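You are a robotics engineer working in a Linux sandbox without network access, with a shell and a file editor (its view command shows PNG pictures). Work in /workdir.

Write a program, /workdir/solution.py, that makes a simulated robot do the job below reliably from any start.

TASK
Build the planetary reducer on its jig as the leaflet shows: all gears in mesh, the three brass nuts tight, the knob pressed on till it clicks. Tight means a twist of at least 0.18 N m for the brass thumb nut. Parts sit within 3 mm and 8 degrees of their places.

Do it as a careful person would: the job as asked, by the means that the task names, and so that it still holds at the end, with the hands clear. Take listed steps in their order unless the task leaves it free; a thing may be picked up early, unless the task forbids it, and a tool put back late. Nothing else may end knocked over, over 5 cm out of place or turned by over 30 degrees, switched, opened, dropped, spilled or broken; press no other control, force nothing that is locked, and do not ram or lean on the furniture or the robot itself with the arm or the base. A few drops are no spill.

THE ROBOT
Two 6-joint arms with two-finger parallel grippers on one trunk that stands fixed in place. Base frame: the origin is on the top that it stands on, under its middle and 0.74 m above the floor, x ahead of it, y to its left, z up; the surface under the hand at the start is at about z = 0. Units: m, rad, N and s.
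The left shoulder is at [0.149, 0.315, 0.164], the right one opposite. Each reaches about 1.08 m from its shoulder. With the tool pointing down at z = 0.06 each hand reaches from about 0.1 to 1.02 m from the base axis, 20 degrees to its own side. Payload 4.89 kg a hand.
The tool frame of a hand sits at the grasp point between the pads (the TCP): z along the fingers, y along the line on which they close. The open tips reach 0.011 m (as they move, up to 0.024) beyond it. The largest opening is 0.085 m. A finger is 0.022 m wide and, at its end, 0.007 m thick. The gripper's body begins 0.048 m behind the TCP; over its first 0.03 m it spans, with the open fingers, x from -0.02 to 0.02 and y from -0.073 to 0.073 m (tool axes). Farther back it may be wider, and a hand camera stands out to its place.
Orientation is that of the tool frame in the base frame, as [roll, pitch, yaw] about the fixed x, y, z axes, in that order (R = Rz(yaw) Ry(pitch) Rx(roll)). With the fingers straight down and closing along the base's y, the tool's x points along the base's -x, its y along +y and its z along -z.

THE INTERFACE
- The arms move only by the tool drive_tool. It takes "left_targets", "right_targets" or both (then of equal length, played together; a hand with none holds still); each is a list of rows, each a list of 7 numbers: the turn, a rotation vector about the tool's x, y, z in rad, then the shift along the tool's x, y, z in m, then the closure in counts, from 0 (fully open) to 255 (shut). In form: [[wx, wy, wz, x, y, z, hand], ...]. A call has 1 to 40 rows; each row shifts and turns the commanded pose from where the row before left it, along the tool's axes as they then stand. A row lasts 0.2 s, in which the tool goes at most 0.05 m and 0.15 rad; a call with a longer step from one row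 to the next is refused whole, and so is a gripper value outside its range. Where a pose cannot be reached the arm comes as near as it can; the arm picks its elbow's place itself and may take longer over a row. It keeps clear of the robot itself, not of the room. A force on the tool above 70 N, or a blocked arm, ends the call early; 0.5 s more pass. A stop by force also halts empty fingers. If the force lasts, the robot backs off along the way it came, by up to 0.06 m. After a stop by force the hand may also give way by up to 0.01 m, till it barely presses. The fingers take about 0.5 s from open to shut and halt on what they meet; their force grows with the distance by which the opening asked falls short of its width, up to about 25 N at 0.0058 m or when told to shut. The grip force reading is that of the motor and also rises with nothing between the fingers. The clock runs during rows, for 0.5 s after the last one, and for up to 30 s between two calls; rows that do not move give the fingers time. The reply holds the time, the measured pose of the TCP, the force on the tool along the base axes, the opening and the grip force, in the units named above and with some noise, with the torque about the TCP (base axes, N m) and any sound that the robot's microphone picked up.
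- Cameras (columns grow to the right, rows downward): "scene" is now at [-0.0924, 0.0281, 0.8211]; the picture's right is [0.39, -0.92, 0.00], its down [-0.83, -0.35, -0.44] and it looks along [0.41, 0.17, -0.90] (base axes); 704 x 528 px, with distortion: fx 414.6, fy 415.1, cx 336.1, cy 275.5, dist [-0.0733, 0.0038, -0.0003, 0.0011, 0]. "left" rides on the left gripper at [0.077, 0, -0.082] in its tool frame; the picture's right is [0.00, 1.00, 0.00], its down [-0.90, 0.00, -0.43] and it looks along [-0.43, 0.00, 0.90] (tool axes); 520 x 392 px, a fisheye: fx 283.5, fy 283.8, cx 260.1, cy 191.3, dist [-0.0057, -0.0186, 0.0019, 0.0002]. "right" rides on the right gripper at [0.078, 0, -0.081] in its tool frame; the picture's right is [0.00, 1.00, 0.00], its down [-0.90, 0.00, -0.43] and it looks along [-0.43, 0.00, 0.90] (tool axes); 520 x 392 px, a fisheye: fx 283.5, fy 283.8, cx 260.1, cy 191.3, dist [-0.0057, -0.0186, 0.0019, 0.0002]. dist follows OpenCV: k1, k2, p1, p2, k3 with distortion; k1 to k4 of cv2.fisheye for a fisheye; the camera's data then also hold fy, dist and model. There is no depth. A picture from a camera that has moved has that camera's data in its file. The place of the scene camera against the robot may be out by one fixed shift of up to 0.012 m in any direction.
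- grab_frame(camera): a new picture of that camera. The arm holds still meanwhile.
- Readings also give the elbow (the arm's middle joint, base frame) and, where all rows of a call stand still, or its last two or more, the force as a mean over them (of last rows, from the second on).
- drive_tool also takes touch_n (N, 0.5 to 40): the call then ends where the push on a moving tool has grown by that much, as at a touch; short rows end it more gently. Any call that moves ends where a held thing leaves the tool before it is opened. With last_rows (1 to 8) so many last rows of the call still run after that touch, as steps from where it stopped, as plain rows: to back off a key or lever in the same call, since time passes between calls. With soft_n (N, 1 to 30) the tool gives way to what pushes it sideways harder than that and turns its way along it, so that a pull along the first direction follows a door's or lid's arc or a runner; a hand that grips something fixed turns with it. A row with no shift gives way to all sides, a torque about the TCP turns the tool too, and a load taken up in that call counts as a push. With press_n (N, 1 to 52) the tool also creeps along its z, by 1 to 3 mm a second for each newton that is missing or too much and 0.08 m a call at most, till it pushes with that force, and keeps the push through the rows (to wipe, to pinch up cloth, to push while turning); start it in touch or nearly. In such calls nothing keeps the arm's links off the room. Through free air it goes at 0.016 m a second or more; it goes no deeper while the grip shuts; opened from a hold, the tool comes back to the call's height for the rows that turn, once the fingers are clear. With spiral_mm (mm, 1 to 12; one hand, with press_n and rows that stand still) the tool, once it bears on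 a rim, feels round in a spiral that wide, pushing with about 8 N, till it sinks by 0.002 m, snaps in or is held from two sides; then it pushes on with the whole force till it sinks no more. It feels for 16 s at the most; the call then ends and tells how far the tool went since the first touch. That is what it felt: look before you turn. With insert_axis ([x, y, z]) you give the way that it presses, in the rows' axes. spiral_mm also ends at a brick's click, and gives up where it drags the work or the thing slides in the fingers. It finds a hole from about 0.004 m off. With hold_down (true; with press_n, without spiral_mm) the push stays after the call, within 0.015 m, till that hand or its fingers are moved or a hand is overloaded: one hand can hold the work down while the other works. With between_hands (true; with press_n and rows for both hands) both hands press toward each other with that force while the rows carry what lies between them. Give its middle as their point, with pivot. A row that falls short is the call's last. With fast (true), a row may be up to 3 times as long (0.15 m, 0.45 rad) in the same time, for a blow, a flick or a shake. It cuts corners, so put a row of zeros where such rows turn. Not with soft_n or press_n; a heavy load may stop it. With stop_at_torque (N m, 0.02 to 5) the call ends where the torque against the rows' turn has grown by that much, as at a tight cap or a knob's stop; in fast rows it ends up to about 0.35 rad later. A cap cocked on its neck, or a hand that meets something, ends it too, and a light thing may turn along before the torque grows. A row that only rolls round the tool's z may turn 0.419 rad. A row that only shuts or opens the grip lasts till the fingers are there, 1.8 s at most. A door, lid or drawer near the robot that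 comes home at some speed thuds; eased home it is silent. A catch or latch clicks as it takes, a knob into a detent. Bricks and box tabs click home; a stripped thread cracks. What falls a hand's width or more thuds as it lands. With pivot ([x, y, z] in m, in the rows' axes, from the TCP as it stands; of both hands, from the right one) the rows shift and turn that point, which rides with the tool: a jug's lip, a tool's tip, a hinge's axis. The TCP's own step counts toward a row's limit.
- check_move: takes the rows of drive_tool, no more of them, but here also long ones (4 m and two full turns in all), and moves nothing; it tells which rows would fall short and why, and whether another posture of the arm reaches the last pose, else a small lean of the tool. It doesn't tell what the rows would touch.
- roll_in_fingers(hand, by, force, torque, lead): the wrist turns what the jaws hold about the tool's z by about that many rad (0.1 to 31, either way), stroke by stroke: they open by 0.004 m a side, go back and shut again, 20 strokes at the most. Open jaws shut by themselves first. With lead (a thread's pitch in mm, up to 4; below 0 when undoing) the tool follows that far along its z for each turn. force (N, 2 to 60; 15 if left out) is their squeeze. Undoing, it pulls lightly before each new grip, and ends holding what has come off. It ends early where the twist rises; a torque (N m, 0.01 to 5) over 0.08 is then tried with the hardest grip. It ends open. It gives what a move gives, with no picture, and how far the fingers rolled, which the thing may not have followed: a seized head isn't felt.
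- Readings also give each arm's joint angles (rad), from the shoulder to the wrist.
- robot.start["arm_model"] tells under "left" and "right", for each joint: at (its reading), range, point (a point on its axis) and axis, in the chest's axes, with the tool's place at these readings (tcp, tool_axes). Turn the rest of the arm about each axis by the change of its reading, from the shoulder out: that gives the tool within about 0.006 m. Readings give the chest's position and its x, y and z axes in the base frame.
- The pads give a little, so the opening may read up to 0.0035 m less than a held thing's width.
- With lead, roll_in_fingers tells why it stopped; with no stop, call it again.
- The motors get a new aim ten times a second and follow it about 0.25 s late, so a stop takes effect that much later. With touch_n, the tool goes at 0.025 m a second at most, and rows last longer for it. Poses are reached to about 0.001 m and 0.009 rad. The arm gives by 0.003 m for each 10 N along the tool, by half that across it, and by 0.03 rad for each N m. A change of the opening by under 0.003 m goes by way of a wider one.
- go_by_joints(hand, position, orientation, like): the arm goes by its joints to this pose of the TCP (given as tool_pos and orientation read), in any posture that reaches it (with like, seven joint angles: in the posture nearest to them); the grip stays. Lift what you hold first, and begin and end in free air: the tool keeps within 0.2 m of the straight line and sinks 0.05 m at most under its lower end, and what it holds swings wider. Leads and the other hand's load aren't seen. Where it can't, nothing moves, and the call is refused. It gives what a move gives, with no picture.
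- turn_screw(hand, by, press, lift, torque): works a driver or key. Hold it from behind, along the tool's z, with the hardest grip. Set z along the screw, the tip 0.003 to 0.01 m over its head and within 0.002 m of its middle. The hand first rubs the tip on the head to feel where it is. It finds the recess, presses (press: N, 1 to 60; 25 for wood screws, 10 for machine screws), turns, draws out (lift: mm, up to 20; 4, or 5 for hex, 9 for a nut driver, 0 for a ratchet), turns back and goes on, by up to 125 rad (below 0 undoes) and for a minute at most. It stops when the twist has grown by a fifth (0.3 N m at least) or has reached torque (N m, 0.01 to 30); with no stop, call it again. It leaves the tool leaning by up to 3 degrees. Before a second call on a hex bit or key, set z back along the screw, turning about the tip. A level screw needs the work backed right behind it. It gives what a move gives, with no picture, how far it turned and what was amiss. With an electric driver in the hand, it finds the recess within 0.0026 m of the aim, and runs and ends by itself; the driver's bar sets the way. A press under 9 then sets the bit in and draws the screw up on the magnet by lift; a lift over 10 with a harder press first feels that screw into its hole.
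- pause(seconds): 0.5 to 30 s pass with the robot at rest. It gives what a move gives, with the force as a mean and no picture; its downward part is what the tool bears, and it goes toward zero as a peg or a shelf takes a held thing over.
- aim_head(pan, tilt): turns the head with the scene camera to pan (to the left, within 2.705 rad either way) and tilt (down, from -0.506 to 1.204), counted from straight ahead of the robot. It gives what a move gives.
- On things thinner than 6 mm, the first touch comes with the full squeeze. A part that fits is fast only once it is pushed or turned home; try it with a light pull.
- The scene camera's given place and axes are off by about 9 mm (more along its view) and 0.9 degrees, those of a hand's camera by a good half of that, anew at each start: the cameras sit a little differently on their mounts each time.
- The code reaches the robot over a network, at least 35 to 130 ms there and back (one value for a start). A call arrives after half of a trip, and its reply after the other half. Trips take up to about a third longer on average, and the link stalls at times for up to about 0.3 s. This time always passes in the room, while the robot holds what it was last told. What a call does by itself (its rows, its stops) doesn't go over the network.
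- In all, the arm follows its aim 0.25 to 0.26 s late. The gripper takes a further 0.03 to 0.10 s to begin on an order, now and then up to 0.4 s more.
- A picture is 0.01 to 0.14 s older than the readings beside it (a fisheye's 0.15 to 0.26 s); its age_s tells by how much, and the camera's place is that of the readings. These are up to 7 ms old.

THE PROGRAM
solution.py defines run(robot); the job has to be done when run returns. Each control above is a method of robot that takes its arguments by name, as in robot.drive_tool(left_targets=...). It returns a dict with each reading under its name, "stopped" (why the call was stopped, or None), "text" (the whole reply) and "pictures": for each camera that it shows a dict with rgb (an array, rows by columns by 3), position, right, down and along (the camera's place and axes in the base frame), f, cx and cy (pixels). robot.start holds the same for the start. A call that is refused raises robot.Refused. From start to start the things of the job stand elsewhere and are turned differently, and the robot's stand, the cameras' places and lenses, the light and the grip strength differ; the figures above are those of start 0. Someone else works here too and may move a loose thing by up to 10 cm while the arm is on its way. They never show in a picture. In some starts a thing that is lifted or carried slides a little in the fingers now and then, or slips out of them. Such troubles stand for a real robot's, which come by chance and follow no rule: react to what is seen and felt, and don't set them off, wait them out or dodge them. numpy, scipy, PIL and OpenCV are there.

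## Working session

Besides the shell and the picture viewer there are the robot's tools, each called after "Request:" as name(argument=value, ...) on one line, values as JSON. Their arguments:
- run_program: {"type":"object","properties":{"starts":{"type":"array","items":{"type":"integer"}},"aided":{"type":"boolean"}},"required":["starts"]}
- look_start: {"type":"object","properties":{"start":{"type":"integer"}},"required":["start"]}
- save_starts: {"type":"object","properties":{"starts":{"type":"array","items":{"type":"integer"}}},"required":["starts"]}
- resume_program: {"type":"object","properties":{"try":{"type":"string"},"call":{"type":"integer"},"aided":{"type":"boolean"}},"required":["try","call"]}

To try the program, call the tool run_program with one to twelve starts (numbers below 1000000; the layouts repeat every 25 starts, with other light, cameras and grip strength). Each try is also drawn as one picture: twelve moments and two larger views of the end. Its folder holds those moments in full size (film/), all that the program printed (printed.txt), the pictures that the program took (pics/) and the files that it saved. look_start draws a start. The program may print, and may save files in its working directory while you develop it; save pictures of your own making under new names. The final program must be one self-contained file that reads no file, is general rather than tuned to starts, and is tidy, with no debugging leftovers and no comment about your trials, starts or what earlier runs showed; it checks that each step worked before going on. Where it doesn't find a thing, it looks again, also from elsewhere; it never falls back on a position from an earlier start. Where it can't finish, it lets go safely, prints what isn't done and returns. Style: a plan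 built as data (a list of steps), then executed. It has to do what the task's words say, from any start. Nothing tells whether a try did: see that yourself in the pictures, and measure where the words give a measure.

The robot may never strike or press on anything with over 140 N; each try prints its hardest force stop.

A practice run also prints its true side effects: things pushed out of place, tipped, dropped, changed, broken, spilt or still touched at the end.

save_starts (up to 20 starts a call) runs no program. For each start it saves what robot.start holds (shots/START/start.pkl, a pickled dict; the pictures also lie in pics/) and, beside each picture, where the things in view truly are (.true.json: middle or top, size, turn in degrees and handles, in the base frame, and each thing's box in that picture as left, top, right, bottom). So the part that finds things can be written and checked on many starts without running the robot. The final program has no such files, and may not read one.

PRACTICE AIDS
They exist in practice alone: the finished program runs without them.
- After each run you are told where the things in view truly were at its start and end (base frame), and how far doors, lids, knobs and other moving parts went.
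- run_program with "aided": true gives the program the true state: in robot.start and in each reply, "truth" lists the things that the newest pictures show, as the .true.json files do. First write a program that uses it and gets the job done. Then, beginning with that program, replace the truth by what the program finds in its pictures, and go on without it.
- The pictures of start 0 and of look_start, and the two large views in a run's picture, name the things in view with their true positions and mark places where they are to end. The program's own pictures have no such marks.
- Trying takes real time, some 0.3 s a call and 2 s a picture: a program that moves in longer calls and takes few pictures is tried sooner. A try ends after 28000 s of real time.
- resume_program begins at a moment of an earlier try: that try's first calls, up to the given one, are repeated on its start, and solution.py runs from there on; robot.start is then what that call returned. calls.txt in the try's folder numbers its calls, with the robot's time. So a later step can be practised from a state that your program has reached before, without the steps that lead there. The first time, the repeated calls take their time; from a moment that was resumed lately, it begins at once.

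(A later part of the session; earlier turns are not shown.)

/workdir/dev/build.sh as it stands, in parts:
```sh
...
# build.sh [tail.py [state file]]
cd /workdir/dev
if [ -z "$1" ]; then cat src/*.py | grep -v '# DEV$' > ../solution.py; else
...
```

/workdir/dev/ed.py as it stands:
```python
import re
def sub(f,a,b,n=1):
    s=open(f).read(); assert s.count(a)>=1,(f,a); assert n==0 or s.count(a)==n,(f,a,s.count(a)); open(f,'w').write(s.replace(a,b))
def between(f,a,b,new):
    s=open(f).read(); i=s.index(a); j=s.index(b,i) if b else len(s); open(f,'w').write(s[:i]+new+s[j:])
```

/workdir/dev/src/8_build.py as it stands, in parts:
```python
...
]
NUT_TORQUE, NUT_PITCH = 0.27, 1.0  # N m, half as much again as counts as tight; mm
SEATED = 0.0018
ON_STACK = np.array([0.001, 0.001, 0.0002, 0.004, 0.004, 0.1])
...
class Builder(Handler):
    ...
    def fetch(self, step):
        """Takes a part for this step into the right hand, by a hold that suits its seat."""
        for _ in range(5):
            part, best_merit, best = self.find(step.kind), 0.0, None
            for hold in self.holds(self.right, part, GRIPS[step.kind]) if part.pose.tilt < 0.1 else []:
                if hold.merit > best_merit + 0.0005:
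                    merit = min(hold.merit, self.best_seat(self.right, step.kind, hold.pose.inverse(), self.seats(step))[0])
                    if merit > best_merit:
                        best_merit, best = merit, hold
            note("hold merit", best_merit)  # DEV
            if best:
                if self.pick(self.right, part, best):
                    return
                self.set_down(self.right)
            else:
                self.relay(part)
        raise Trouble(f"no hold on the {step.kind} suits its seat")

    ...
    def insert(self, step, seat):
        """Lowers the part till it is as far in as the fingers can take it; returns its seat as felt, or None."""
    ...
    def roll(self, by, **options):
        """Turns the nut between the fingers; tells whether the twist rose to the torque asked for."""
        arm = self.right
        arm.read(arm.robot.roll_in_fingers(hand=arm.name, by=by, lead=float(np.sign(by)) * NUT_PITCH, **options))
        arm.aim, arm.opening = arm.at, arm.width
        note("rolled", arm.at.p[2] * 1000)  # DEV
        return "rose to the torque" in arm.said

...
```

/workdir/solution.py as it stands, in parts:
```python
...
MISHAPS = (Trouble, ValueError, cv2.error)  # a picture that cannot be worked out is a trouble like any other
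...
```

```bash
cd /workdir; ls runs | tail -2; grep -hE "# (twist|before|after)" runs/03[34]*start77/log.txt | sed 's/  */ /g' | cut -c1-230; grep -nE "STEP|TROUBLE|located|relay|fallen|# grip|rolled|GAVE|# check [0-9]\." runs/03[34]*start80/log.txt | sed 's/  */ /g' | cut -c1-150 | head -60
```

```text
033_start77
034_start80
 # before 0 [('brass thu', [0.267, 0.125, 0.084], [-14.0])]
 # twist 0 0.19 -0.97 -0.11 stopped in row 3 (right hand): the torque grew by the amount asked; the commanded pose is now the measured one
 # after [('brass thu', [0.267, 0.125, 0.084], [-14.0])]
 # twist 0 0.25 -0.63 -0.22 stopped in row 3 (right hand): the torque grew by the amount asked; the commanded pose is now the measured one
 # after [('brass thu', [0.267, 0.125, 0.084], [-14.0])]
 # twist 0 0.32 -22.52 0.28 None
 # after [('brass thu', [0.267, 0.125, 0.084], [-14.0]), ('brass thu', [0.345, 0.08, 0.084], [-36.0])]
 # before 1 [('brass thu', [0.267, 0.125, 0.084], [-14.0])]
 # twist 1 0.21 -0.57 -0.04 stopped in row 3 (right hand): the torque grew by the amount asked; the commanded pose is now the measured one
 # after [('brass thu', [0.267, 0.125, 0.084], [-15.0])]
 # twist 1 0.21 -0.74 -0.11 stopped in row 2 (right hand): the torque grew by the amount asked; the commanded pose is now the measured one
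 # after [('brass thu', [0.267, 0.125, 0.084], [-15.0])]
 # twist 1 0.28 -1.55 -0.12 stopped in row 3 (right hand): the torque grew by the amount asked; the commanded pose is now the measured one
 # after [('brass thu', [0.267, 0.125, 0.084], [-15.0])]
 # before 2 [('brass thu', [0.267, 0.125, 0.084], [-15.0])]
 # twist 2 -0.15 0.52 0.13 stopped in row 2 (right hand): the torque grew by the amount asked; the commanded pose is now the measured one
 # after [('brass thu', [0.267, 0.125, 0.084], [-15.0])]
 # twist 2 -0.19 0.4 0.13 stopped in row 3 (right hand): the torque grew by the amount asked; the commanded pose is now the measured one
 # after [('brass thu', [0.267, 0.125, 0.084], [-15.0])]
 # twist 2 -0.25 22.63 -0.08 None
 # after [('brass thu', [0.267, 0.125, 0.084], [-15.0])]
4: # STEP 5 planet
5: # TROUBLE as before 
8: # fallen in [0.3518 0.4742 0.4281 0.4163 0.3899 0.3673]
19: # located planet [0.2925, 0.3795, 0.0] 0.07 0.11 0.88 [0.3009 0.397 0.0369] [-0. -0.01 1. ]
20: # relay right -0. 45.84 0.03
28: # grip planet 0.03 [-14.43 -0.41 33.9 ] [-13.64 0. 27.3 ]
31: # TROUBLE the fingers missed the planet
42: # located planet [0.2925, 0.3795, 0.0] 0.07 0.11 0.84 [0.3006 0.397 0.0369] [-0.01 -0. 1. ]
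43: # relay right -0. 45.84 0.03
51: # grip planet 0.03 [14.63 -0.37 30.39] [13.64 -0. 27.3 ]
54: # TROUBLE the fingers missed the planet
55: # TROUBLE apart
56: # relay left 0.01 0. 0.02
66: # grip ring 0.02 [55.99 -0.61 32.96] [56. 0. 33.19]
91: # located planet [0.2925, 0.3795, 0.0] 0.07 0.11 0.81 [0.2996 0.3955 0.037 ] [-0. 0. 1.]
92: # relay left 0.01 0. 0.03
102: # grip planet 0.03 [ 0.07 -0.79 30.86] [ 0. 0. 30.86]
114: # relay right 0.01 0. 0.03
125: # grip planet 0.03 [ 0.61 -0.07 31.22] [ 0. 0. 30.86]
138: # STEP 3 ring
152: # grip ring 0.01 [ 0.67 -39.17 33.66] [ 0. -38.6 33.3]
179: # check 0.88 [-0.2994 -0.3726 0.0964] [ 0.2303 -0.008 ]
181: # STEP 4 planet
185: # carrier rolled -4.35
200: # grip planet 0. [ 0.15 0.06 31. ] [ 0. 0. 30.86]
203: # TROUBLE the fingers missed the planet 
214: # relay left 0.01 0. 0.03
223: # grip planet 0.03 [-0.05 -0.35 30.9 ] [ 0. 0. 30.86]
248: # grip planet 0.03 [ 0.57 -0.09 30.6 ] [ 0. 0. 30.86]
275: # check 0.97 [-0.6323 0.3381 0.0345] [ 0.03 -1.75]
278: # STEP 5 planet
291: # grip planet 0.03 [-0.26 0.24 30.9 ] [ 0. 0. 30.86]
318: # check 0.92 [ 0.03 -1.07 0.03] [ 0.03 -2.53]
321: # STEP 6 planet
335: # grip planet 0.03 [ 0.18 0.54 31.1 ] [ 0. 0. 30.86]
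361: # check 0.95 [-0.1179 0.5695 0.0284] [ 0.0188 -0.2606]
364: # STEP 7 middle carrier
368: # carrier rolled -0.47
388: # grip middle carrier 0.06 [ 0.71 -0.04 33.3 ] [ 0. 0. 33.33]
406: # check 0.85 [0.32 0.99 0.18] [0.1272 0.062 ]
408: # STEP 8 ring
421: # grip ring 0.01 [ 0.37 38.26 33.64] [-0. 38.6 33.3]
442: # check 0.77 [0.5304 0.5982 0.1861] [0.0617 0.067 ]
444: # STEP 9 planet
445: # GAVE UP enough Traceback (most recent call last):
```

```bash
cd /workdir
cd dev/src; python3 - <<'EOF'
import sys; sys.path.insert(0,'/workdir/dev')
from ed import *
f='8_build.py'
sub(f,'''NUT_TORQUE, NUT_PITCH = 0.27, 1.0  # N m, half as much again as counts as tight; mm
''','''NUT_TORQUES = (0.27, 0.27, 0.27, 0.27, 0.22)  # N m; 0.18 counts as tight, and the last is for fingers that slide
NUT_PITCH = 1.0  # mm
''')
sub(f,'''            for _ in range(5):
                tight = self.roll(31.0, torque=NUT_TORQUE)
''','''            for torque in NUT_TORQUES:
                tight = self.roll(31.0, torque=torque)
''')
EOF
cd /workdir; grep -h "roll_in" runs/032_start{77,83,84}/log.txt | sed 's/.*fingers rolled//' | cut -c1-90 | tr '\n' ';'; echo; cat dev/t_run.py; dev/build.sh t_run.py; python3 -m pyflakes solution.py 2>/dev/null | head
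```

```text
: 18.5 / strokes: 7;: 18.85 / strokes: 7;: 3.211 / strokes: 4 / stopped: the twist at the wrist rose to the torque asked for;: 18.5 / strokes: 7;: 18.85 / strokes: 7;: 0.82 / strokes: 2 / stopped: the twist at the wrist rose to the torque asked for;: 18.5 / strokes: 7;: 18.85 / strokes: 7;: 0.82 / strokes: 2 / stopped: the twist at the wrist rose to the torque asked for;: 18.326 / strokes: 7;: 18.85 / strokes: 7;: 7.33 / strokes: 8;: 0.524 / strokes: 2 / stopped: the twist at the wrist rose to the torque asked for;: 18.5 / strokes: 7;: 18.85 / strokes: 7;: 3.77 / strokes: 4 / stopped: the twist at the wrist rose to the torque asked for;: 18.675 / strokes: 7;: 18.85 / strokes: 7;: 0.646 / strokes: 2 / stopped: the twist at the wrist rose to the torque asked for;: 18.5 / strokes: 7;: 18.675 / strokes: 7;: 4.468 / strokes: 4 / stopped: the twist at the wrist rose to the torque asked for;

2451 ../solution.py
```

Request:
run_program(starts=[13,14,15,16,17,18,19,20,21,22,23,24])

```text
start 13: the program ran to its end; ended at 1719 s after 670 calls; force stops 0; side effects: none; picture: runs/035_start13/film.png
truly, at the start (base frame, m): bearing housing middle [0.423, 0.425, 0.009], turned 56.0 degrees; ball bearing middle [0.205, 0.349, 0.007], turned 8.0 degrees; output carrier middle [0.138, 0.604, 0.019], turned 30.0 degrees; middle carrier middle [0.451, 0.121, 0.015], turned 157.0 degrees; sun gear middle [0.377, 0.264, 0.017], turned -17.0 degrees; reducer cover middle [0.222, -0.091, 0.004], turned -77.0 degrees; ring gear middle [0.442, 0.686, 0.01], turned 90.0 degrees; planet gear middle [0.183, 0.28, 0.006], turned -6.0 degrees; planet gear middle [0.112, 0.245, 0.006], turned -55.0 degrees; planet gear middle [0.351, 0.046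, 0.006], turned 25.0 degrees; ring gear middle [0.299, 0.667, 0.01], turned 133.0 degrees; planet gear middle [0.276, 0.164, 0.006], turned 151.0 degrees; planet gear middle [0.539, 0.041, 0.006], turned -5.0 degrees; planet gear middle [0.148, 0.046, 0.006], turned 78.0 degrees; input knob middle [0.122, 0.3, 0.009], turned 139.0 degrees; brass thumb nut middle [0.232, 0.441, 0.008], turned 27.0 degrees
truly, at the end (base frame, m): bearing housing middle [0.289, 0.323, 0.023], turned 150.0 degrees; sun gear middle [0.293, 0.33, 0.072], turned 63.0 degrees; reducer cover middle [0.301, 0.33, 0.073], turned -90.0 degrees; ring gear middle [0.289, 0.323, 0.059], turned 150.0 degrees; planet gear middle [0.317, 0.331, 0.043], turned -94.0 degrees; planet gear middle [0.317, 0.334, 0.062], turned -17.0 degrees; ring gear middle [0.301, 0.33, 0.04], turned -90.0 degrees; planet gear middle [0.284, 0.308, 0.062], turned -47.0 degrees; input knob middle [0.293, 0.33, 0.088], turned 78.0 degrees; brass thumb nut middle [0.345, 0.33, 0.084], turned -144.0 degrees; brass thumb nut middle [0.267, 0.375, 0.084], turned -125.0 degrees; brass thumb nut middle [0.267, 0.285, 0.084], turned -148.0 degrees
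knob: the right arm would come too near to the robot
knob: the right arm would come too near to the robot
knob: the right arm would come too near to the robot
knob: the right arm would come too near to the robot
knob: the right arm would come too near to the robot
knob: the right arm would come too near to the robot
knob: the right arm would come too near to the robot
knob: the right arm would come too near to the robot
The reducer is built.

start 14: the program ran to its end; ended at 2134 s after 739 calls; force stops 0; side effects: none; picture: runs/035_start14/film.png
truly, at the start (base frame, m): bearing housing middle [0.403, 0.52, 0.009], turned -99.0 degrees; ball bearing middle [0.316, 0.68, 0.007], turned 83.0 degrees; output carrier middle [0.186, 0.445, 0.018], turned -39.0 degrees; middle carrier middle [0.25, 0.465, 0.015], turned 180.0 degrees; sun gear middle [0.322, 0.27, 0.017], turned -142.0 degrees; reducer cover middle [0.477, 0.075, 0.004], turned -105.0 degrees; ring gear middle [0.494, 0.764, 0.01], turned -164.0 degrees; planet gear middle [0.151, 0.358, 0.006], turned 34.0 degrees; planet gear middle [0.285, 0.1, 0.006], turned -33.0 degrees; planet gear middle [0.325, 0.16, 0.006], turned 79.0 degrees; ring gear middle [0.067, 0.545, 0.01], turned -179.0 degrees; planet gear middle [0.181, 0.064, 0.006], turned 28.0 degrees; planet gear middle [0.215, 0.129, 0.006], turned -60.0 degrees; planet gear middle [0.235, 0.275, 0.006], turned 173.0 degrees; input knob middle [0.147, 0.277, 0.009], turned 85.0 degrees; brass thumb nut middle [0.216, 0.319, 0.008], turned 176.0 degrees
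truly, at the end (base frame, m): bearing housing middle [0.29, 0.387, 0.023], turned 30.0 degrees; output carrier middle [0.294, 0.38, 0.029], turned 0.0 degrees; middle carrier middle [0.294, 0.379, 0.052], turned 117.0 degrees; sun gear middle [0.294, 0.379, 0.072], turned 138.0 degrees; reducer cover middle [0.29, 0.373, 0.073], turned 150.0 degrees; ring gear middle [0.301, 0.38, 0.059], turned -90.0 degrees; planet gear middle [0.283, 0.401, 0.062], turned 6.0 degrees; planet gear middle [0.281, 0.359, 0.043], turned 62.0 degrees; ring gear middle [0.301, 0.38, 0.04], turned -90.0 degrees; planet gear middle [0.281, 0.359, 0.062], turned 4.0 degrees; planet gear middle [0.318, 0.378, 0.062], turned -83.0 degrees; planet gear middle [0.317, 0.379, 0.043], turned 122.0 degrees; input knob middle [0.294, 0.379, 0.088], turned 175.0 degrees; brass thumb nut middle [0.345, 0.38, 0.084], turned 10.0 degrees; brass thumb nut middle [0.267, 0.335, 0.084], turned -2.0 degrees; brass thumb nut middle [0.267, 0.425, 0.084], turned -168.0 degrees
bearing: the bearing has been moved
planet: the right arm would come too near to the robot
planet: the right arm would come too near to the robot
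planet: the right arm would come too near to the robot
ring: the fingers missed the ring
The reducer is built.

start 15: the program ran to its end; ended at 561 s after 171 calls; force stops 2, the hardest at 70 N; side effects: none; picture: runs/035_start15/film.png
truly, at the start (base frame, m): bearing housing middle [0.414, 0.375, 0.009], turned -79.0 degrees; ball bearing middle [0.226, 0.087, 0.007], turned -178.0 degrees; output carrier middle [0.271, 0.378, 0.028], turned -91.0 degrees; middle carrier middle [0.447, 0.11, 0.015], turned 174.0 degrees; sun gear middle [0.462, 0.251, 0.017], turned -43.0 degrees; reducer cover middle [0.282, -0.144, 0.004], turned -104.0 degrees; ring gear middle [0.514, 0.57, 0.01], turned 145.0 degrees; planet gear middle [0.404, 0.247, 0.006], turned 176.0 degrees; planet gear middle [0.172, 0.157, 0.006], turned -62.0 degrees; planet gear middle [0.38, -0.079, 0.006], turned 82.0 degrees; ring gear middle [0.248, 0.54, 0.01], turned -26.0 degrees; planet gear middle [0.158, 0.258, 0.006], turned 42.0 degrees; planet gear middle [0.361, 0.046, 0.006], turned -76.0 degrees; planet gear middle [0.432, 0.193, 0.006], turned -113.0 degrees; input knob middle [0.179, 0.029, 0.009], turned 22.0 degrees; brass thumb nut middle [0.095, 0.315, 0.008], turned 66.0 degrees
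truly, at the end (base frame, m): bearing housing middle [0.29, 0.237, 0.023], turned 30.0 degrees; ball bearing middle [0.293, 0.23, 0.025], turned 152.0 degrees; output carrier middle [0.271, 0.378, 0.028], turned -91.0 degrees; middle carrier middle [0.447, 0.11, 0.015], turned 174.0 degrees; sun gear middle [0.462, 0.251, 0.017], turned -43.0 degrees; reducer cover middle [0.282, -0.144, 0.004], turned -104.0 degrees; ring gear middle [0.514, 0.57, 0.01], turned 145.0 degrees; planet gear middle [0.404, 0.247, 0.006], turned 176.0 degrees; planet gear middle [0.172, 0.157, 0.006], turned -62.0 degrees; planet gear middle [0.38, -0.079, 0.006], turned 82.0 degrees; ring gear middle [0.248, 0.54, 0.01], turned -26.0 degrees; planet gear middle [0.158, 0.258, 0.006], turned 42.0 degrees; planet gear middle [0.361, 0.046, 0.006], turned -76.0 degrees; planet gear middle [0.432, 0.193, 0.006], turned -113.0 degrees; input knob middle [0.179, 0.029, 0.009], turned 22.0 degrees; brass thumb nut middle [0.095, 0.315, 0.008], turned 66.0 degrees
Stopped: no output carrier was found.  Not done: output carrier, ring, planet, planet, planet, middle carrier, ring, planet, planet, planet, sun, cover, nut, nut, nut, knob.

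start 16: the program ran to its end; ended at 714 s after 336 calls; force stops 0; side effects: none; picture: runs/035_start16/film.png
truly, at the start (base frame, m): bearing housing middle [0.414, 0.348, 0.009], turned -85.0 degrees; ball bearing middle [0.134, 0.177, 0.007], turned -3.0 degrees; output carrier middle [0.154, 0.279, 0.019], turned -64.0 degrees; middle carrier middle [0.404, 0.149, 0.015], turned -84.0 degrees; sun gear middle [0.097, 0.072, 0.017], turned 167.0 degrees; reducer cover middle [0.539, -0.15, 0.004], turned -81.0 degrees; ring gear middle [0.387, 0.521, 0.01], turned -17.0 degrees; planet gear middle [0.282, 0.285, 0.006], turned 172.0 degrees; planet gear middle [0.349, 0.012, 0.006], turned 22.0 degrees; planet gear middle [0.441, -0.131, 0.006], turned 35.0 degrees; ring gear middle [0.191, 0.581, 0.01], turned 151.0 degrees; planet gear middle [0.319, -0.171, 0.006], turned 63.0 degrees; planet gear middle [0.174, 0.086, 0.006], turned -6.0 degrees; planet gear middle [0.032, 0.083, 0.006], turned 58.0 degrees; input knob middle [0.477, 0.16, 0.009], turned -151.0 degrees; brass thumb nut middle [0.274, 0.097, 0.008], turned -26.0 degrees
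truly, at the end (base frame, m): bearing housing middle [0.289, 0.186, 0.023], turned 30.0 degrees; middle carrier middle [0.294, 0.18, 0.052], turned -121.0 degrees; sun gear middle [0.097, 0.072, 0.017], turned 167.0 degrees; reducer cover middle [0.539, -0.15, 0.004], turned -81.0 degrees; ring gear middle [0.289, 0.186, 0.041], turned 30.0 degrees; planet gear middle [0.441, -0.131, 0.006], turned 35.0 degrees; ring gear middle [0.301, 0.181, 0.06], turned -90.0 degrees; planet gear middle [0.319, -0.171, 0.006], turned 63.0 degrees; planet gear middle [0.282, 0.2, 0.043], turned 61.0 degrees; planet gear middle [0.072, 0.082, 0.006], turned 59.0 degrees; input knob middle [0.477, 0.16, 0.009], turned -151.0 degrees; brass thumb nut middle [0.274, 0.097, 0.008], turned -26.0 degrees; brass thumb nut middle [0.43, 0.253, 0.008], turned 34.0 degrees; brass thumb nut middle [0.205, -0.137, 0.008], turned -43.0 degrees
planet: the part slipped out of the fingers
planet: neither hand can take the planet
planet: no camera can be brought over [ 0.   -0.04]
planet: the planet is not back on the bench
planet: no camera can be brought over [ 0.   -0.04]
planet: no camera can be brought over [ 0.   -0.04]
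planet: the planet is not back on the bench
planet: no camera can be brought over [ 0.   -0.04]
planet: no camera can be brought over [ 0.   -0.04]
planet: the planet is not back on the bench
planet: no camera can be brought over [ 0.   -0.04]
planet: no camera can be brought over [ 0.   -0.04]
planet: the planet is not back on the bench
planet: no camera can be brought over [ 0.   -0.04]
planet: no camera can be brought over [ 0.   -0.04]
planet: the planet is not back on the bench
planet: no camera can be brought over [ 0.   -0.04]
planet: no camera can be brought over [ 0.   -0.04]
planet: the planet is not back on the bench
planet: no camera can be brought over [ 0.   -0.04]
planet: no camera can be brought over [ 0.   -0.04]
planet: the planet is not back on the bench
planet: no camera can be brought over [ 0.   -0.04]
planet: no camera can be brought over [ 0.   -0.04]
planet: the planet is not back on the bench
planet: no camera can be brought over [ 0.   -0.04]
planet: no camera can be brought over [ 0.   -0.04]
planet: the planet is not back on the bench
Stopped: the planet could not be put in.  Not done: planet, planet, planet, sun, cover, nut, nut, nut, knob.

start 17: the program ran to its end; ended at 1578 s after 595 calls; force stops 0; side effects: none; picture: runs/035_start17/film.png
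truly, at the start (base frame, m): bearing housing middle [0.411, 0.441, 0.009], turned -74.0 degrees; ball bearing middle [0.205, 0.269, 0.007], turned 3.0 degrees; output carrier middle [0.388, 0.319, 0.019], turned -11.0 degrees; middle carrier middle [0.351, 0.136, 0.015], turned -144.0 degrees; sun gear middle [0.472, 0.162, 0.017], turned 106.0 degrees; reducer cover middle [0.424, -0.141, 0.004], turned -171.0 degrees; ring gear middle [0.462, 0.647, 0.01], turned 106.0 degrees; planet gear middle [0.457, 0.234, 0.006], turned -73.0 degrees; planet gear middle [0.462, 0.093, 0.006], turned 146.0 degrees; planet gear middle [0.253, -0.068, 0.006], turned -94.0 degrees; ring gear middle [0.272, 0.727, 0.01], turned -28.0 degrees; planet gear middle [0.385, 0.232, 0.006], turned -62.0 degrees; planet gear middle [0.171, -0.049, 0.006], turned 25.0 degrees; planet gear middle [0.198, 0.188, 0.006], turned -72.0 degrees; input knob middle [0.203, 0.119, 0.009], turned -50.0 degrees; brass thumb nut middle [0.172, 0.381, 0.008], turned 161.0 degrees
truly, at the end (base frame, m): bearing housing middle [0.29, 0.287, 0.023], turned 30.0 degrees; output carrier middle [0.293, 0.28, 0.029], turned -1.0 degrees; middle carrier middle [0.294, 0.28, 0.052], turned -120.0 degrees; sun gear middle [0.293, 0.281, 0.072], turned 120.0 degrees; reducer cover middle [0.289, 0.274, 0.073], turned 150.0 degrees; ring gear middle [0.29, 0.273, 0.04], turned 150.0 degrees; planet gear middle [0.281, 0.26, 0.043], turned -120.0 degrees; planet gear middle [0.317, 0.28, 0.062], turned 117.0 degrees; ring gear middle [0.289, 0.286, 0.059], turned 30.0 degrees; planet gear middle [0.317, 0.28, 0.043], turned -30.0 degrees; planet gear middle [0.282, 0.301, 0.043], turned 0.0 degrees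; input knob middle [0.293, 0.281, 0.088], turned -21.0 degrees; brass thumb nut middle [0.267, 0.235, 0.084], turned 0.0 degrees; brass thumb nut middle [0.345, 0.28, 0.084], turned 10.0 degrees; brass thumb nut middle [0.267, 0.325, 0.084], turned -102.0 degrees
The reducer is built.

start 18: the program ran to its end; ended at 1660 s after 643 calls; force stops 0; side effects: none; picture: runs/035_start18/film.png
truly, at the start (base frame, m): bearing housing middle [0.411, 0.373, 0.009], turned -91.0 degrees; ball bearing middle [0.147, 0.303, 0.007], turned 143.0 degrees; output carrier middle [0.23, 0.429, 0.018], turned 130.0 degrees; middle carrier middle [0.394, 0.132, 0.015], turned 0.0 degrees; sun gear middle [0.233, 0.083, 0.017], turned -107.0 degrees; reducer cover middle [0.527, -0.127, 0.004], turned -39.0 degrees; ring gear middle [0.56, 0.512, 0.01], turned 177.0 degrees; planet gear middle [0.217, 0.186, 0.006], turned 78.0 degrees; planet gear middle [0.256, -0.182, 0.006], turned -161.0 degrees; planet gear middle [0.327, 0.006, 0.006], turned 85.0 degrees; ring gear middle [0.295, 0.616, 0.01], turned -168.0 degrees; planet gear middle [0.391, -0.075, 0.006], turned 152.0 degrees; planet gear middle [0.374, -0.009, 0.006], turned 74.0 degrees; planet gear middle [0.264, -0.091, 0.006], turned 83.0 degrees; input knob middle [0.458, -0.006, 0.009], turned -30.0 degrees; brass thumb nut middle [0.382, 0.203, 0.008], turned 23.0 degrees
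truly, at the end (base frame, m): bearing housing middle [0.289, 0.186, 0.023], turned 30.0 degrees; output carrier middle [0.293, 0.179, 0.029], turned 120.0 degrees; middle carrier middle [0.293, 0.179, 0.052], turned 3.0 degrees; reducer cover middle [0.3, 0.179, 0.073], turned -90.0 degrees; ring gear middle [0.289, 0.173, 0.04], turned 150.0 degrees; planet gear middle [0.317, 0.179, 0.043], turned -89.0 degrees; planet gear middle [0.281, 0.2, 0.043], turned 149.0 degrees; ring gear middle [0.3, 0.179, 0.059], turned -90.0 degrees; input knob middle [0.293, 0.179, 0.088], turned -3.0 degrees; brass thumb nut middle [0.345, 0.18, 0.084], turned 28.0 degrees; brass thumb nut middle [0.267, 0.135, 0.084], turned 133.0 degrees; brass thumb nut middle [0.267, 0.225, 0.084], turned 51.0 degrees
bearing: the bearing has been moved
The reducer is built.

start 19: the program ran to its end; ended at 2287 s after 902 calls; force stops 0; side effects: none; picture: runs/035_start19/film.png
truly, at the start (base frame, m): bearing housing middle [0.415, 0.507, 0.009], turned -3.0 degrees; ball bearing middle [0.149, 0.203, 0.007], turned 140.0 degrees; output carrier middle [0.434, 0.307, 0.019], turned -112.0 degrees; middle carrier middle [0.41, 0.168, 0.015], turned 95.0 degrees; sun gear middle [0.205, 0.392, 0.017], turned 89.0 degrees; reducer cover middle [0.555, -0.017, 0.004], turned -26.0 degrees; ring gear middle [0.382, 0.723, 0.01], turned -46.0 degrees; planet gear middle [0.339, 0.131, 0.006], turned -167.0 degrees; planet gear middle [0.119, 0.276, 0.006], turned 76.0 degrees; planet gear middle [0.386, 0.06, 0.006], turned 107.0 degrees; ring gear middle [0.216, 0.616, 0.01], turned -45.0 degrees; planet gear middle [0.267, 0.08, 0.006], turned 64.0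 degrees; planet gear middle [0.227, -0.009, 0.006], turned 8.0 degrees; planet gear middle [0.204, 0.073, 0.006], turned -21.0 degrees; input knob middle [0.179, 0.449, 0.009], turned 169.0 degrees; brass thumb nut middle [0.302, 0.385, 0.008], turned -136.0 degrees
truly, at the end (base frame, m): bearing housing middle [0.289, 0.286, 0.023], turned 30.0 degrees; sun gear middle [0.294, 0.28, 0.072], turned -56.0 degrees; reducer cover middle [0.29, 0.286, 0.073], turned 30.0 degrees; ring gear middle [0.289, 0.273, 0.059], turned 150.0 degrees; ring gear middle [0.289, 0.286, 0.04], turned 30.0 degrees; input knob middle [0.294, 0.28, 0.088], turned -100.0 degrees; brass thumb nut middle [0.267, 0.325, 0.084], turned 178.0 degrees; brass thumb nut middle [0.345, 0.28, 0.084], turned 143.0 degrees; brass thumb nut middle [0.267, 0.235, 0.084], turned -19.0 degrees
output carrier: the part slipped out of the fingers
planet: the fingers missed the planet
ring: the part slipped out of the fingers
planet: the planet does not go in
planet: the part slipped out of the fingers
knob: the right arm would come too near to the robot
The reducer is built.

start 20: the program ran to its end; ended at 2322 s after 886 calls; force stops 0; side effects: none; picture: runs/035_start20/film.png
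truly, at the start (base frame, m): bearing housing middle [0.406, 0.584, 0.009], turned -99.0 degrees; ball bearing middle [0.277, 0.522, 0.007], turned 33.0 degrees; output carrier middle [0.098, 0.573, 0.018], turned -21.0 degrees; middle carrier middle [0.392, 0.176, 0.015], turned 126.0 degrees; sun gear middle [0.33, 0.463, 0.017], turned -41.0 degrees; reducer cover middle [0.417, 0.015, 0.004], turned -145.0 degrees; ring gear middle [0.466, 0.776, 0.01], turned -44.0 degrees; planet gear middle [0.176, 0.1, 0.006], turned 111.0 degrees; planet gear middle [0.253, 0.284, 0.006], turned -41.0 degrees; planet gear middle [0.468, 0.36, 0.006], turned 13.0 degrees; ring gear middle [0.248, 0.688, 0.01], turned -73.0 degrees; planet gear middle [0.125, 0.121, 0.006], turned -47.0 degrees; planet gear middle [0.28, 0.046, 0.006], turned 148.0 degrees; planet gear middle [0.309, 0.252, 0.006], turned 93.0 degrees; input knob middle [0.245, 0.207, 0.009], turned 54.0 degrees; brass thumb nut middle [0.399, 0.391, 0.008], turned -116.0 degrees
truly, at the end (base frame, m): bearing housing middle [0.289, 0.387, 0.023], turned 30.0 degrees; sun gear middle [0.293, 0.38, 0.072], turned 47.0 degrees; reducer cover middle [0.289, 0.373, 0.073], turned 150.0 degrees; ring gear middle [0.301, 0.38, 0.059], turned -90.0 degrees; ring gear middle [0.301, 0.38, 0.04], turned -90.0 degrees; input knob middle [0.293, 0.38, 0.088], turned 63.0 degrees; brass thumb nut middle [0.345, 0.38, 0.084], turned -117.0 degrees; brass thumb nut middle [0.267, 0.335, 0.084], turned -125.0 degrees; brass thumb nut middle [0.267, 0.425, 0.084], turned -107.0 degrees
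bearing: the bearing is not seen in its place
bearing: the bearing has been moved
ring: the part slipped out of the fingers
middle carrier: the part slipped out of the fingers
middle carrier: the middle carrier has been moved
planet: the planet has slid in the fingers
The reducer is built.

start 21: the program ran to its end; ended at 587 s after 179 calls; force stops 0; side effects: none; picture: runs/035_start21/film.png
truly, at the start (base frame, m): bearing housing middle [0.166, 0.294, 0.009], turned -87.0 degrees; ball bearing middle [0.172, 0.107, 0.007], turned -107.0 degrees; output carrier middle [0.23, 0.413, 0.028], turned -64.0 degrees; middle carrier middle [0.398, 0.204, 0.015], turned -76.0 degrees; sun gear middle [0.161, 0.189, 0.017], turned 35.0 degrees; reducer cover middle [0.435, -0.116, 0.004], turned 168.0 degrees; ring gear middle [0.377, 0.389, 0.01], turned -91.0 degrees; planet gear middle [0.386, 0.102, 0.006], turned -56.0 degrees; planet gear middle [0.219, -0.072, 0.006], turned 101.0 degrees; ring gear middle [0.214, 0.613, 0.01], turned -13.0 degrees; planet gear middle [0.276, -0.202, 0.006], turned -127.0 degrees; planet gear middle [0.164, -0.038, 0.006], turned -25.0 degrees; planet gear middle [0.132, -0.158, 0.006], turned 127.0 degrees; input knob middle [0.449, 0.022, 0.009], turned 19.0 degrees; brass thumb nut middle [0.422, 0.278, 0.008], turned -32.0 degrees; brass thumb nut middle [0.471, 0.259, 0.008], turned -15.0 degrees
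truly, at the end (base frame, m): bearing housing middle [0.301, 0.179, 0.023], turned -90.0 degrees; ball bearing middle [0.294, 0.179, 0.025], turned -134.0 degrees; output carrier middle [0.23, 0.413, 0.028], turned -64.0 degrees; middle carrier middle [0.398, 0.204, 0.015], turned -76.0 degrees; sun gear middle [0.161, 0.189, 0.017], turned 35.0 degrees; reducer cover middle [0.435, -0.116, 0.004], turned 168.0 degrees; ring gear middle [0.377, 0.389, 0.01], turned -91.0 degrees; planet gear middle [0.386, 0.102, 0.006], turned -56.0 degrees; planet gear middle [0.219, -0.072, 0.006], turned 101.0 degrees; planet gear middle [0.089, 0.078, 0.006], turned 81.0 degrees; ring gear middle [0.214, 0.613, 0.01], turned -13.0 degrees; planet gear middle [0.276, -0.202, 0.006], turned -127.0 degrees; planet gear middle [0.164, -0.038, 0.006], turned -25.0 degrees; planet gear middle [0.132, -0.158, 0.006], turned 127.0 degrees; input knob middle [0.449, 0.022, 0.009], turned 19.0 degrees; brass thumb nut middle [0.422, 0.278, 0.008], turned -32.0 degrees
Stopped: no output carrier was found.  Not done: output carrier, ring, planet, planet, planet, middle carrier, ring, planet, planet, planet, sun, cover, nut, nut, nut, knob.

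start 22: the program ran to its end; ended at 1633 s after 650 calls; force stops 0; side effects: none; picture: runs/035_start22/film.png
truly, at the start (base frame, m): bearing housing middle [0.411, 0.464, 0.009], turned -80.0 degrees; ball bearing middle [0.43, 0.585, 0.007], turned 177.0 degrees; output carrier middle [0.296, 0.188, 0.019], turned 150.0 degrees; middle carrier middle [0.412, 0.085, 0.015], turned -96.0 degrees; sun gear middle [0.175, 0.332, 0.017], turned -145.0 degrees; reducer cover middle [0.367, -0.063, 0.004], turned 98.0 degrees; ring gear middle [0.555, 0.609, 0.01], turned 98.0 degrees; planet gear middle [0.512, -0.02, 0.006], turned 54.0 degrees; planet gear middle [0.41, 0.17, 0.006], turned -178.0 degrees; planet gear middle [0.139, 0.2, 0.006], turned 65.0 degrees; ring gear middle [0.199, 0.635, 0.01], turned 90.0 degrees; planet gear middle [0.099, -0.014, 0.006], turned -162.0 degrees; planet gear middle [0.127, 0.065, 0.006], turned -117.0 degrees; planet gear middle [0.217, 0.086, 0.006], turned 148.0 degrees; input knob middle [0.213, 0.2, 0.009], turned -105.0 degrees; brass thumb nut middle [0.431, 0.354, 0.008], turned 163.0 degrees
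truly, at the end (base frame, m): bearing housing middle [0.289, 0.286, 0.023], turned 30.0 degrees; reducer cover middle [0.29, 0.286, 0.073], turned 30.0 degrees; ring gear middle [0.29, 0.273, 0.059], turned 150.0 degrees; planet gear middle [0.284, 0.301, 0.062], turned -79.0 degrees; ring gear middle [0.289, 0.273, 0.04], turned 150.0 degrees; planet gear middle [0.28, 0.26, 0.062], turned 98.0 degrees; planet gear middle [0.318, 0.277, 0.062], turned -79.0 degrees; input knob middle [0.294, 0.279, 0.088], turned -46.0 degrees; brass thumb nut middle [0.267, 0.325, 0.084], turned 150.0 degrees; brass thumb nut middle [0.345, 0.28, 0.084], turned -52.0 degrees; brass thumb nut middle [0.267, 0.235, 0.084], turned 56.0 degrees
planet: the planet has been moved
ring: the fingers missed the ring
The reducer is built.

start 23: the program ran to its end; ended at 2243 s after 911 calls; force stops 0; side effects: none; picture: runs/035_start23/film.png
truly, at the start (base frame, m): bearing housing middle [0.422, 0.332, 0.009], turned -13.0 degrees; ball bearing middle [0.131, 0.277, 0.007], turned 46.0 degrees; output carrier middle [0.294, 0.263, 0.019], turned -82.0 degrees; middle carrier middle [0.377, 0.077, 0.015], turned 88.0 degrees; sun gear middle [0.259, 0.0, 0.017], turned 100.0 degrees; reducer cover middle [0.512, -0.139, 0.004], turned 101.0 degrees; ring gear middle [0.489, 0.552, 0.01], turned -98.0 degrees; planet gear middle [0.263, -0.066, 0.006], turned 76.0 degrees; planet gear middle [0.217, 0.185, 0.006], turned 154.0 degrees; planet gear middle [0.079, 0.02, 0.006], turned 88.0 degrees; ring gear middle [0.213, 0.553, 0.01], turned -172.0 degrees; planet gear middle [0.406, 0.155, 0.006], turned -169.0 degrees; planet gear middle [0.123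, -0.1, 0.006], turned 118.0 degrees; planet gear middle [0.357, 0.004, 0.006], turned -86.0 degrees; input knob middle [0.185, 0.091, 0.009], turned 23.0 degrees; brass thumb nut middle [0.466, 0.213, 0.008], turned -146.0 degrees
truly, at the end (base frame, m): bearing housing middle [0.29, 0.186, 0.023], turned 30.0 degrees; reducer cover middle [0.29, 0.187, 0.073], turned 30.0 degrees; ring gear middle [0.29, 0.173, 0.04], turned 150.0 degrees; ring gear middle [0.289, 0.173, 0.059], turned 150.0 degrees; input knob middle [0.294, 0.18, 0.088], turned 97.0 degrees; brass thumb nut middle [0.345, 0.18, 0.084], turned -144.0 degrees; brass thumb nut middle [0.267, 0.225, 0.084], turned -15.0 degrees; brass thumb nut middle [0.267, 0.135, 0.084], turned 14.0 degrees
ring: the part slipped out of the fingers
planet: the part slipped out of the fingers
planet: the fingers missed the planet
planet: the fingers have no room round the planet
Taking the last stage apart: the planet is trapped in the ring.
planet: the fingers have no room round the planet
planet: the planet is not seen in its place
ring: the part slipped out of the fingers
knob: the part slipped out of the fingers
The reducer is built.

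start 24: the program ran to its end; ended at 1728 s after 710 calls; force stops 0; side effects: none; picture: runs/035_start24/film.png
truly, at the start (base frame, m): bearing housing middle [0.431, 0.346, 0.009], turned -82.0 degrees; ball bearing middle [0.12, 0.265, 0.007], turned -35.0 degrees; output carrier middle [0.264, 0.084, 0.019], turned 161.0 degrees; middle carrier middle [0.158, 0.18, 0.015], turned -166.0 degrees; sun gear middle [0.139, -0.053, 0.017], turned 25.0 degrees; reducer cover middle [0.456, -0.159, 0.004], turned 164.0 degrees; ring gear middle [0.518, 0.515, 0.01], turned -156.0 degrees; planet gear middle [0.115, 0.027, 0.006], turned 14.0 degrees; planet gear middle [0.226, 0.01, 0.006], turned 10.0 degrees; planet gear middle [0.401, 0.106, 0.006], turned 94.0 degrees; ring gear middle [0.335, 0.525, 0.01], turned 47.0 degrees; planet gear middle [0.13, 0.083, 0.006], turned -87.0 degrees; planet gear middle [0.298, -0.016, 0.006], turned 42.0 degrees; planet gear middle [0.227, -0.123, 0.006], turned 118.0 degrees; input knob middle [0.359, -0.148, 0.009], turned 84.0 degrees; brass thumb nut middle [0.325, 0.295, 0.008], turned 9.0 degrees
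truly, at the end (base frame, m): bearing housing middle [0.289, 0.186, 0.023], turned 30.0 degrees; output carrier middle [0.294, 0.18, 0.029], turned -2.0 degrees; middle carrier middle [0.294, 0.18, 0.052], turned 114.0 degrees; sun gear middle [0.294, 0.18, 0.072], turned 126.0 degrees; reducer cover middle [0.301, 0.18, 0.073], turned -90.0 degrees; ring gear middle [0.301, 0.18, 0.059], turned -90.0 degrees; planet gear middle [0.284, 0.202, 0.062], turned 73.0 degrees; planet gear middle [0.317, 0.179, 0.043], turned 92.0 degrees; ring gear middle [0.289, 0.186, 0.04], turned 30.0 degrees; planet gear middle [0.281, 0.159, 0.043], turned 2.0 degrees; input knob middle [0.294, 0.18, 0.088], turned 84.0 degrees; brass thumb nut middle [0.345, 0.18, 0.084], turned -63.0 degrees; brass thumb nut middle [0.267, 0.225, 0.084], turned -127.0 degrees; brass thumb nut middle [0.267, 0.135, 0.084], turned 99.0 degrees
planet: the part slipped out of the fingers
ring: the part slipped out of the fingers
sun: the part slipped out of the fingers
cover: the cover has slid in the fingers
cover: the part slipped out of the fingers
The reducer is built.
```

```bash
cd /workdir; ls; ls runs | tail -20; wc -l dev/src/*; cat dev/build.sh; cat dev/lg
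```

```text
dev
pics
runs
shots
solution.py
start0
v
031_start58
031_start59
032_start77
032_start80
032_start83
032_start84
033_start77
034_start80
035_start13
035_start14
035_start15
035_start16
035_start17
035_start18
035_start19
035_start20
035_start21
035_start22
035_start23
035_start24
   125 dev/src/0_head.py
   163 dev/src/1_shapes.py
   300 dev/src/2_vision.py
   220 dev/src/3_robot.py
   140 dev/src/3a_spotting.py
   209 dev/src/4_bench.py
   256 dev/src/5_arm.py
   212 dev/src/6_scout.py
   340 dev/src/7_handle.py
   433 dev/src/8_build.py
  2398 total
#!/bin/bash
# build.sh [tail.py [state file]]
cd /workdir/dev
if [ -z "$1" ]; then cat src/*.py | grep -v '# DEV$' > ../solution.py; else
cat src/*.py harness.py "$1" > ../solution.py
if [ -n "$2" ]; then echo "STATE = '$(tail -1 ../runs/$2)'" >> ../solution.py; echo "resume at call $(head -1 ../runs/$2)"; fi; fi
python3 -m py_compile ../solution.py && wc -l ../solution.py; rm -rf ../__pycache__
#!/bin/bash
# lg [run-prefix] [from-pattern] [maxlines]: compact log
d=$(ls -d /workdir/runs/${1:-0}* | tail -1); sed -n "/${2:-.}/,\$p" $d/log.txt | grep -v ' pic ' | sed 's/  */ /g; s/{right: /{/; s/o\[-\?1[78][0-9.]* /o[/; s/soft_n: 20/S/; s/touch_n: /t/; s/press_n: /P/' | head -${3:-60} | cut -c1-${4:-230}
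```

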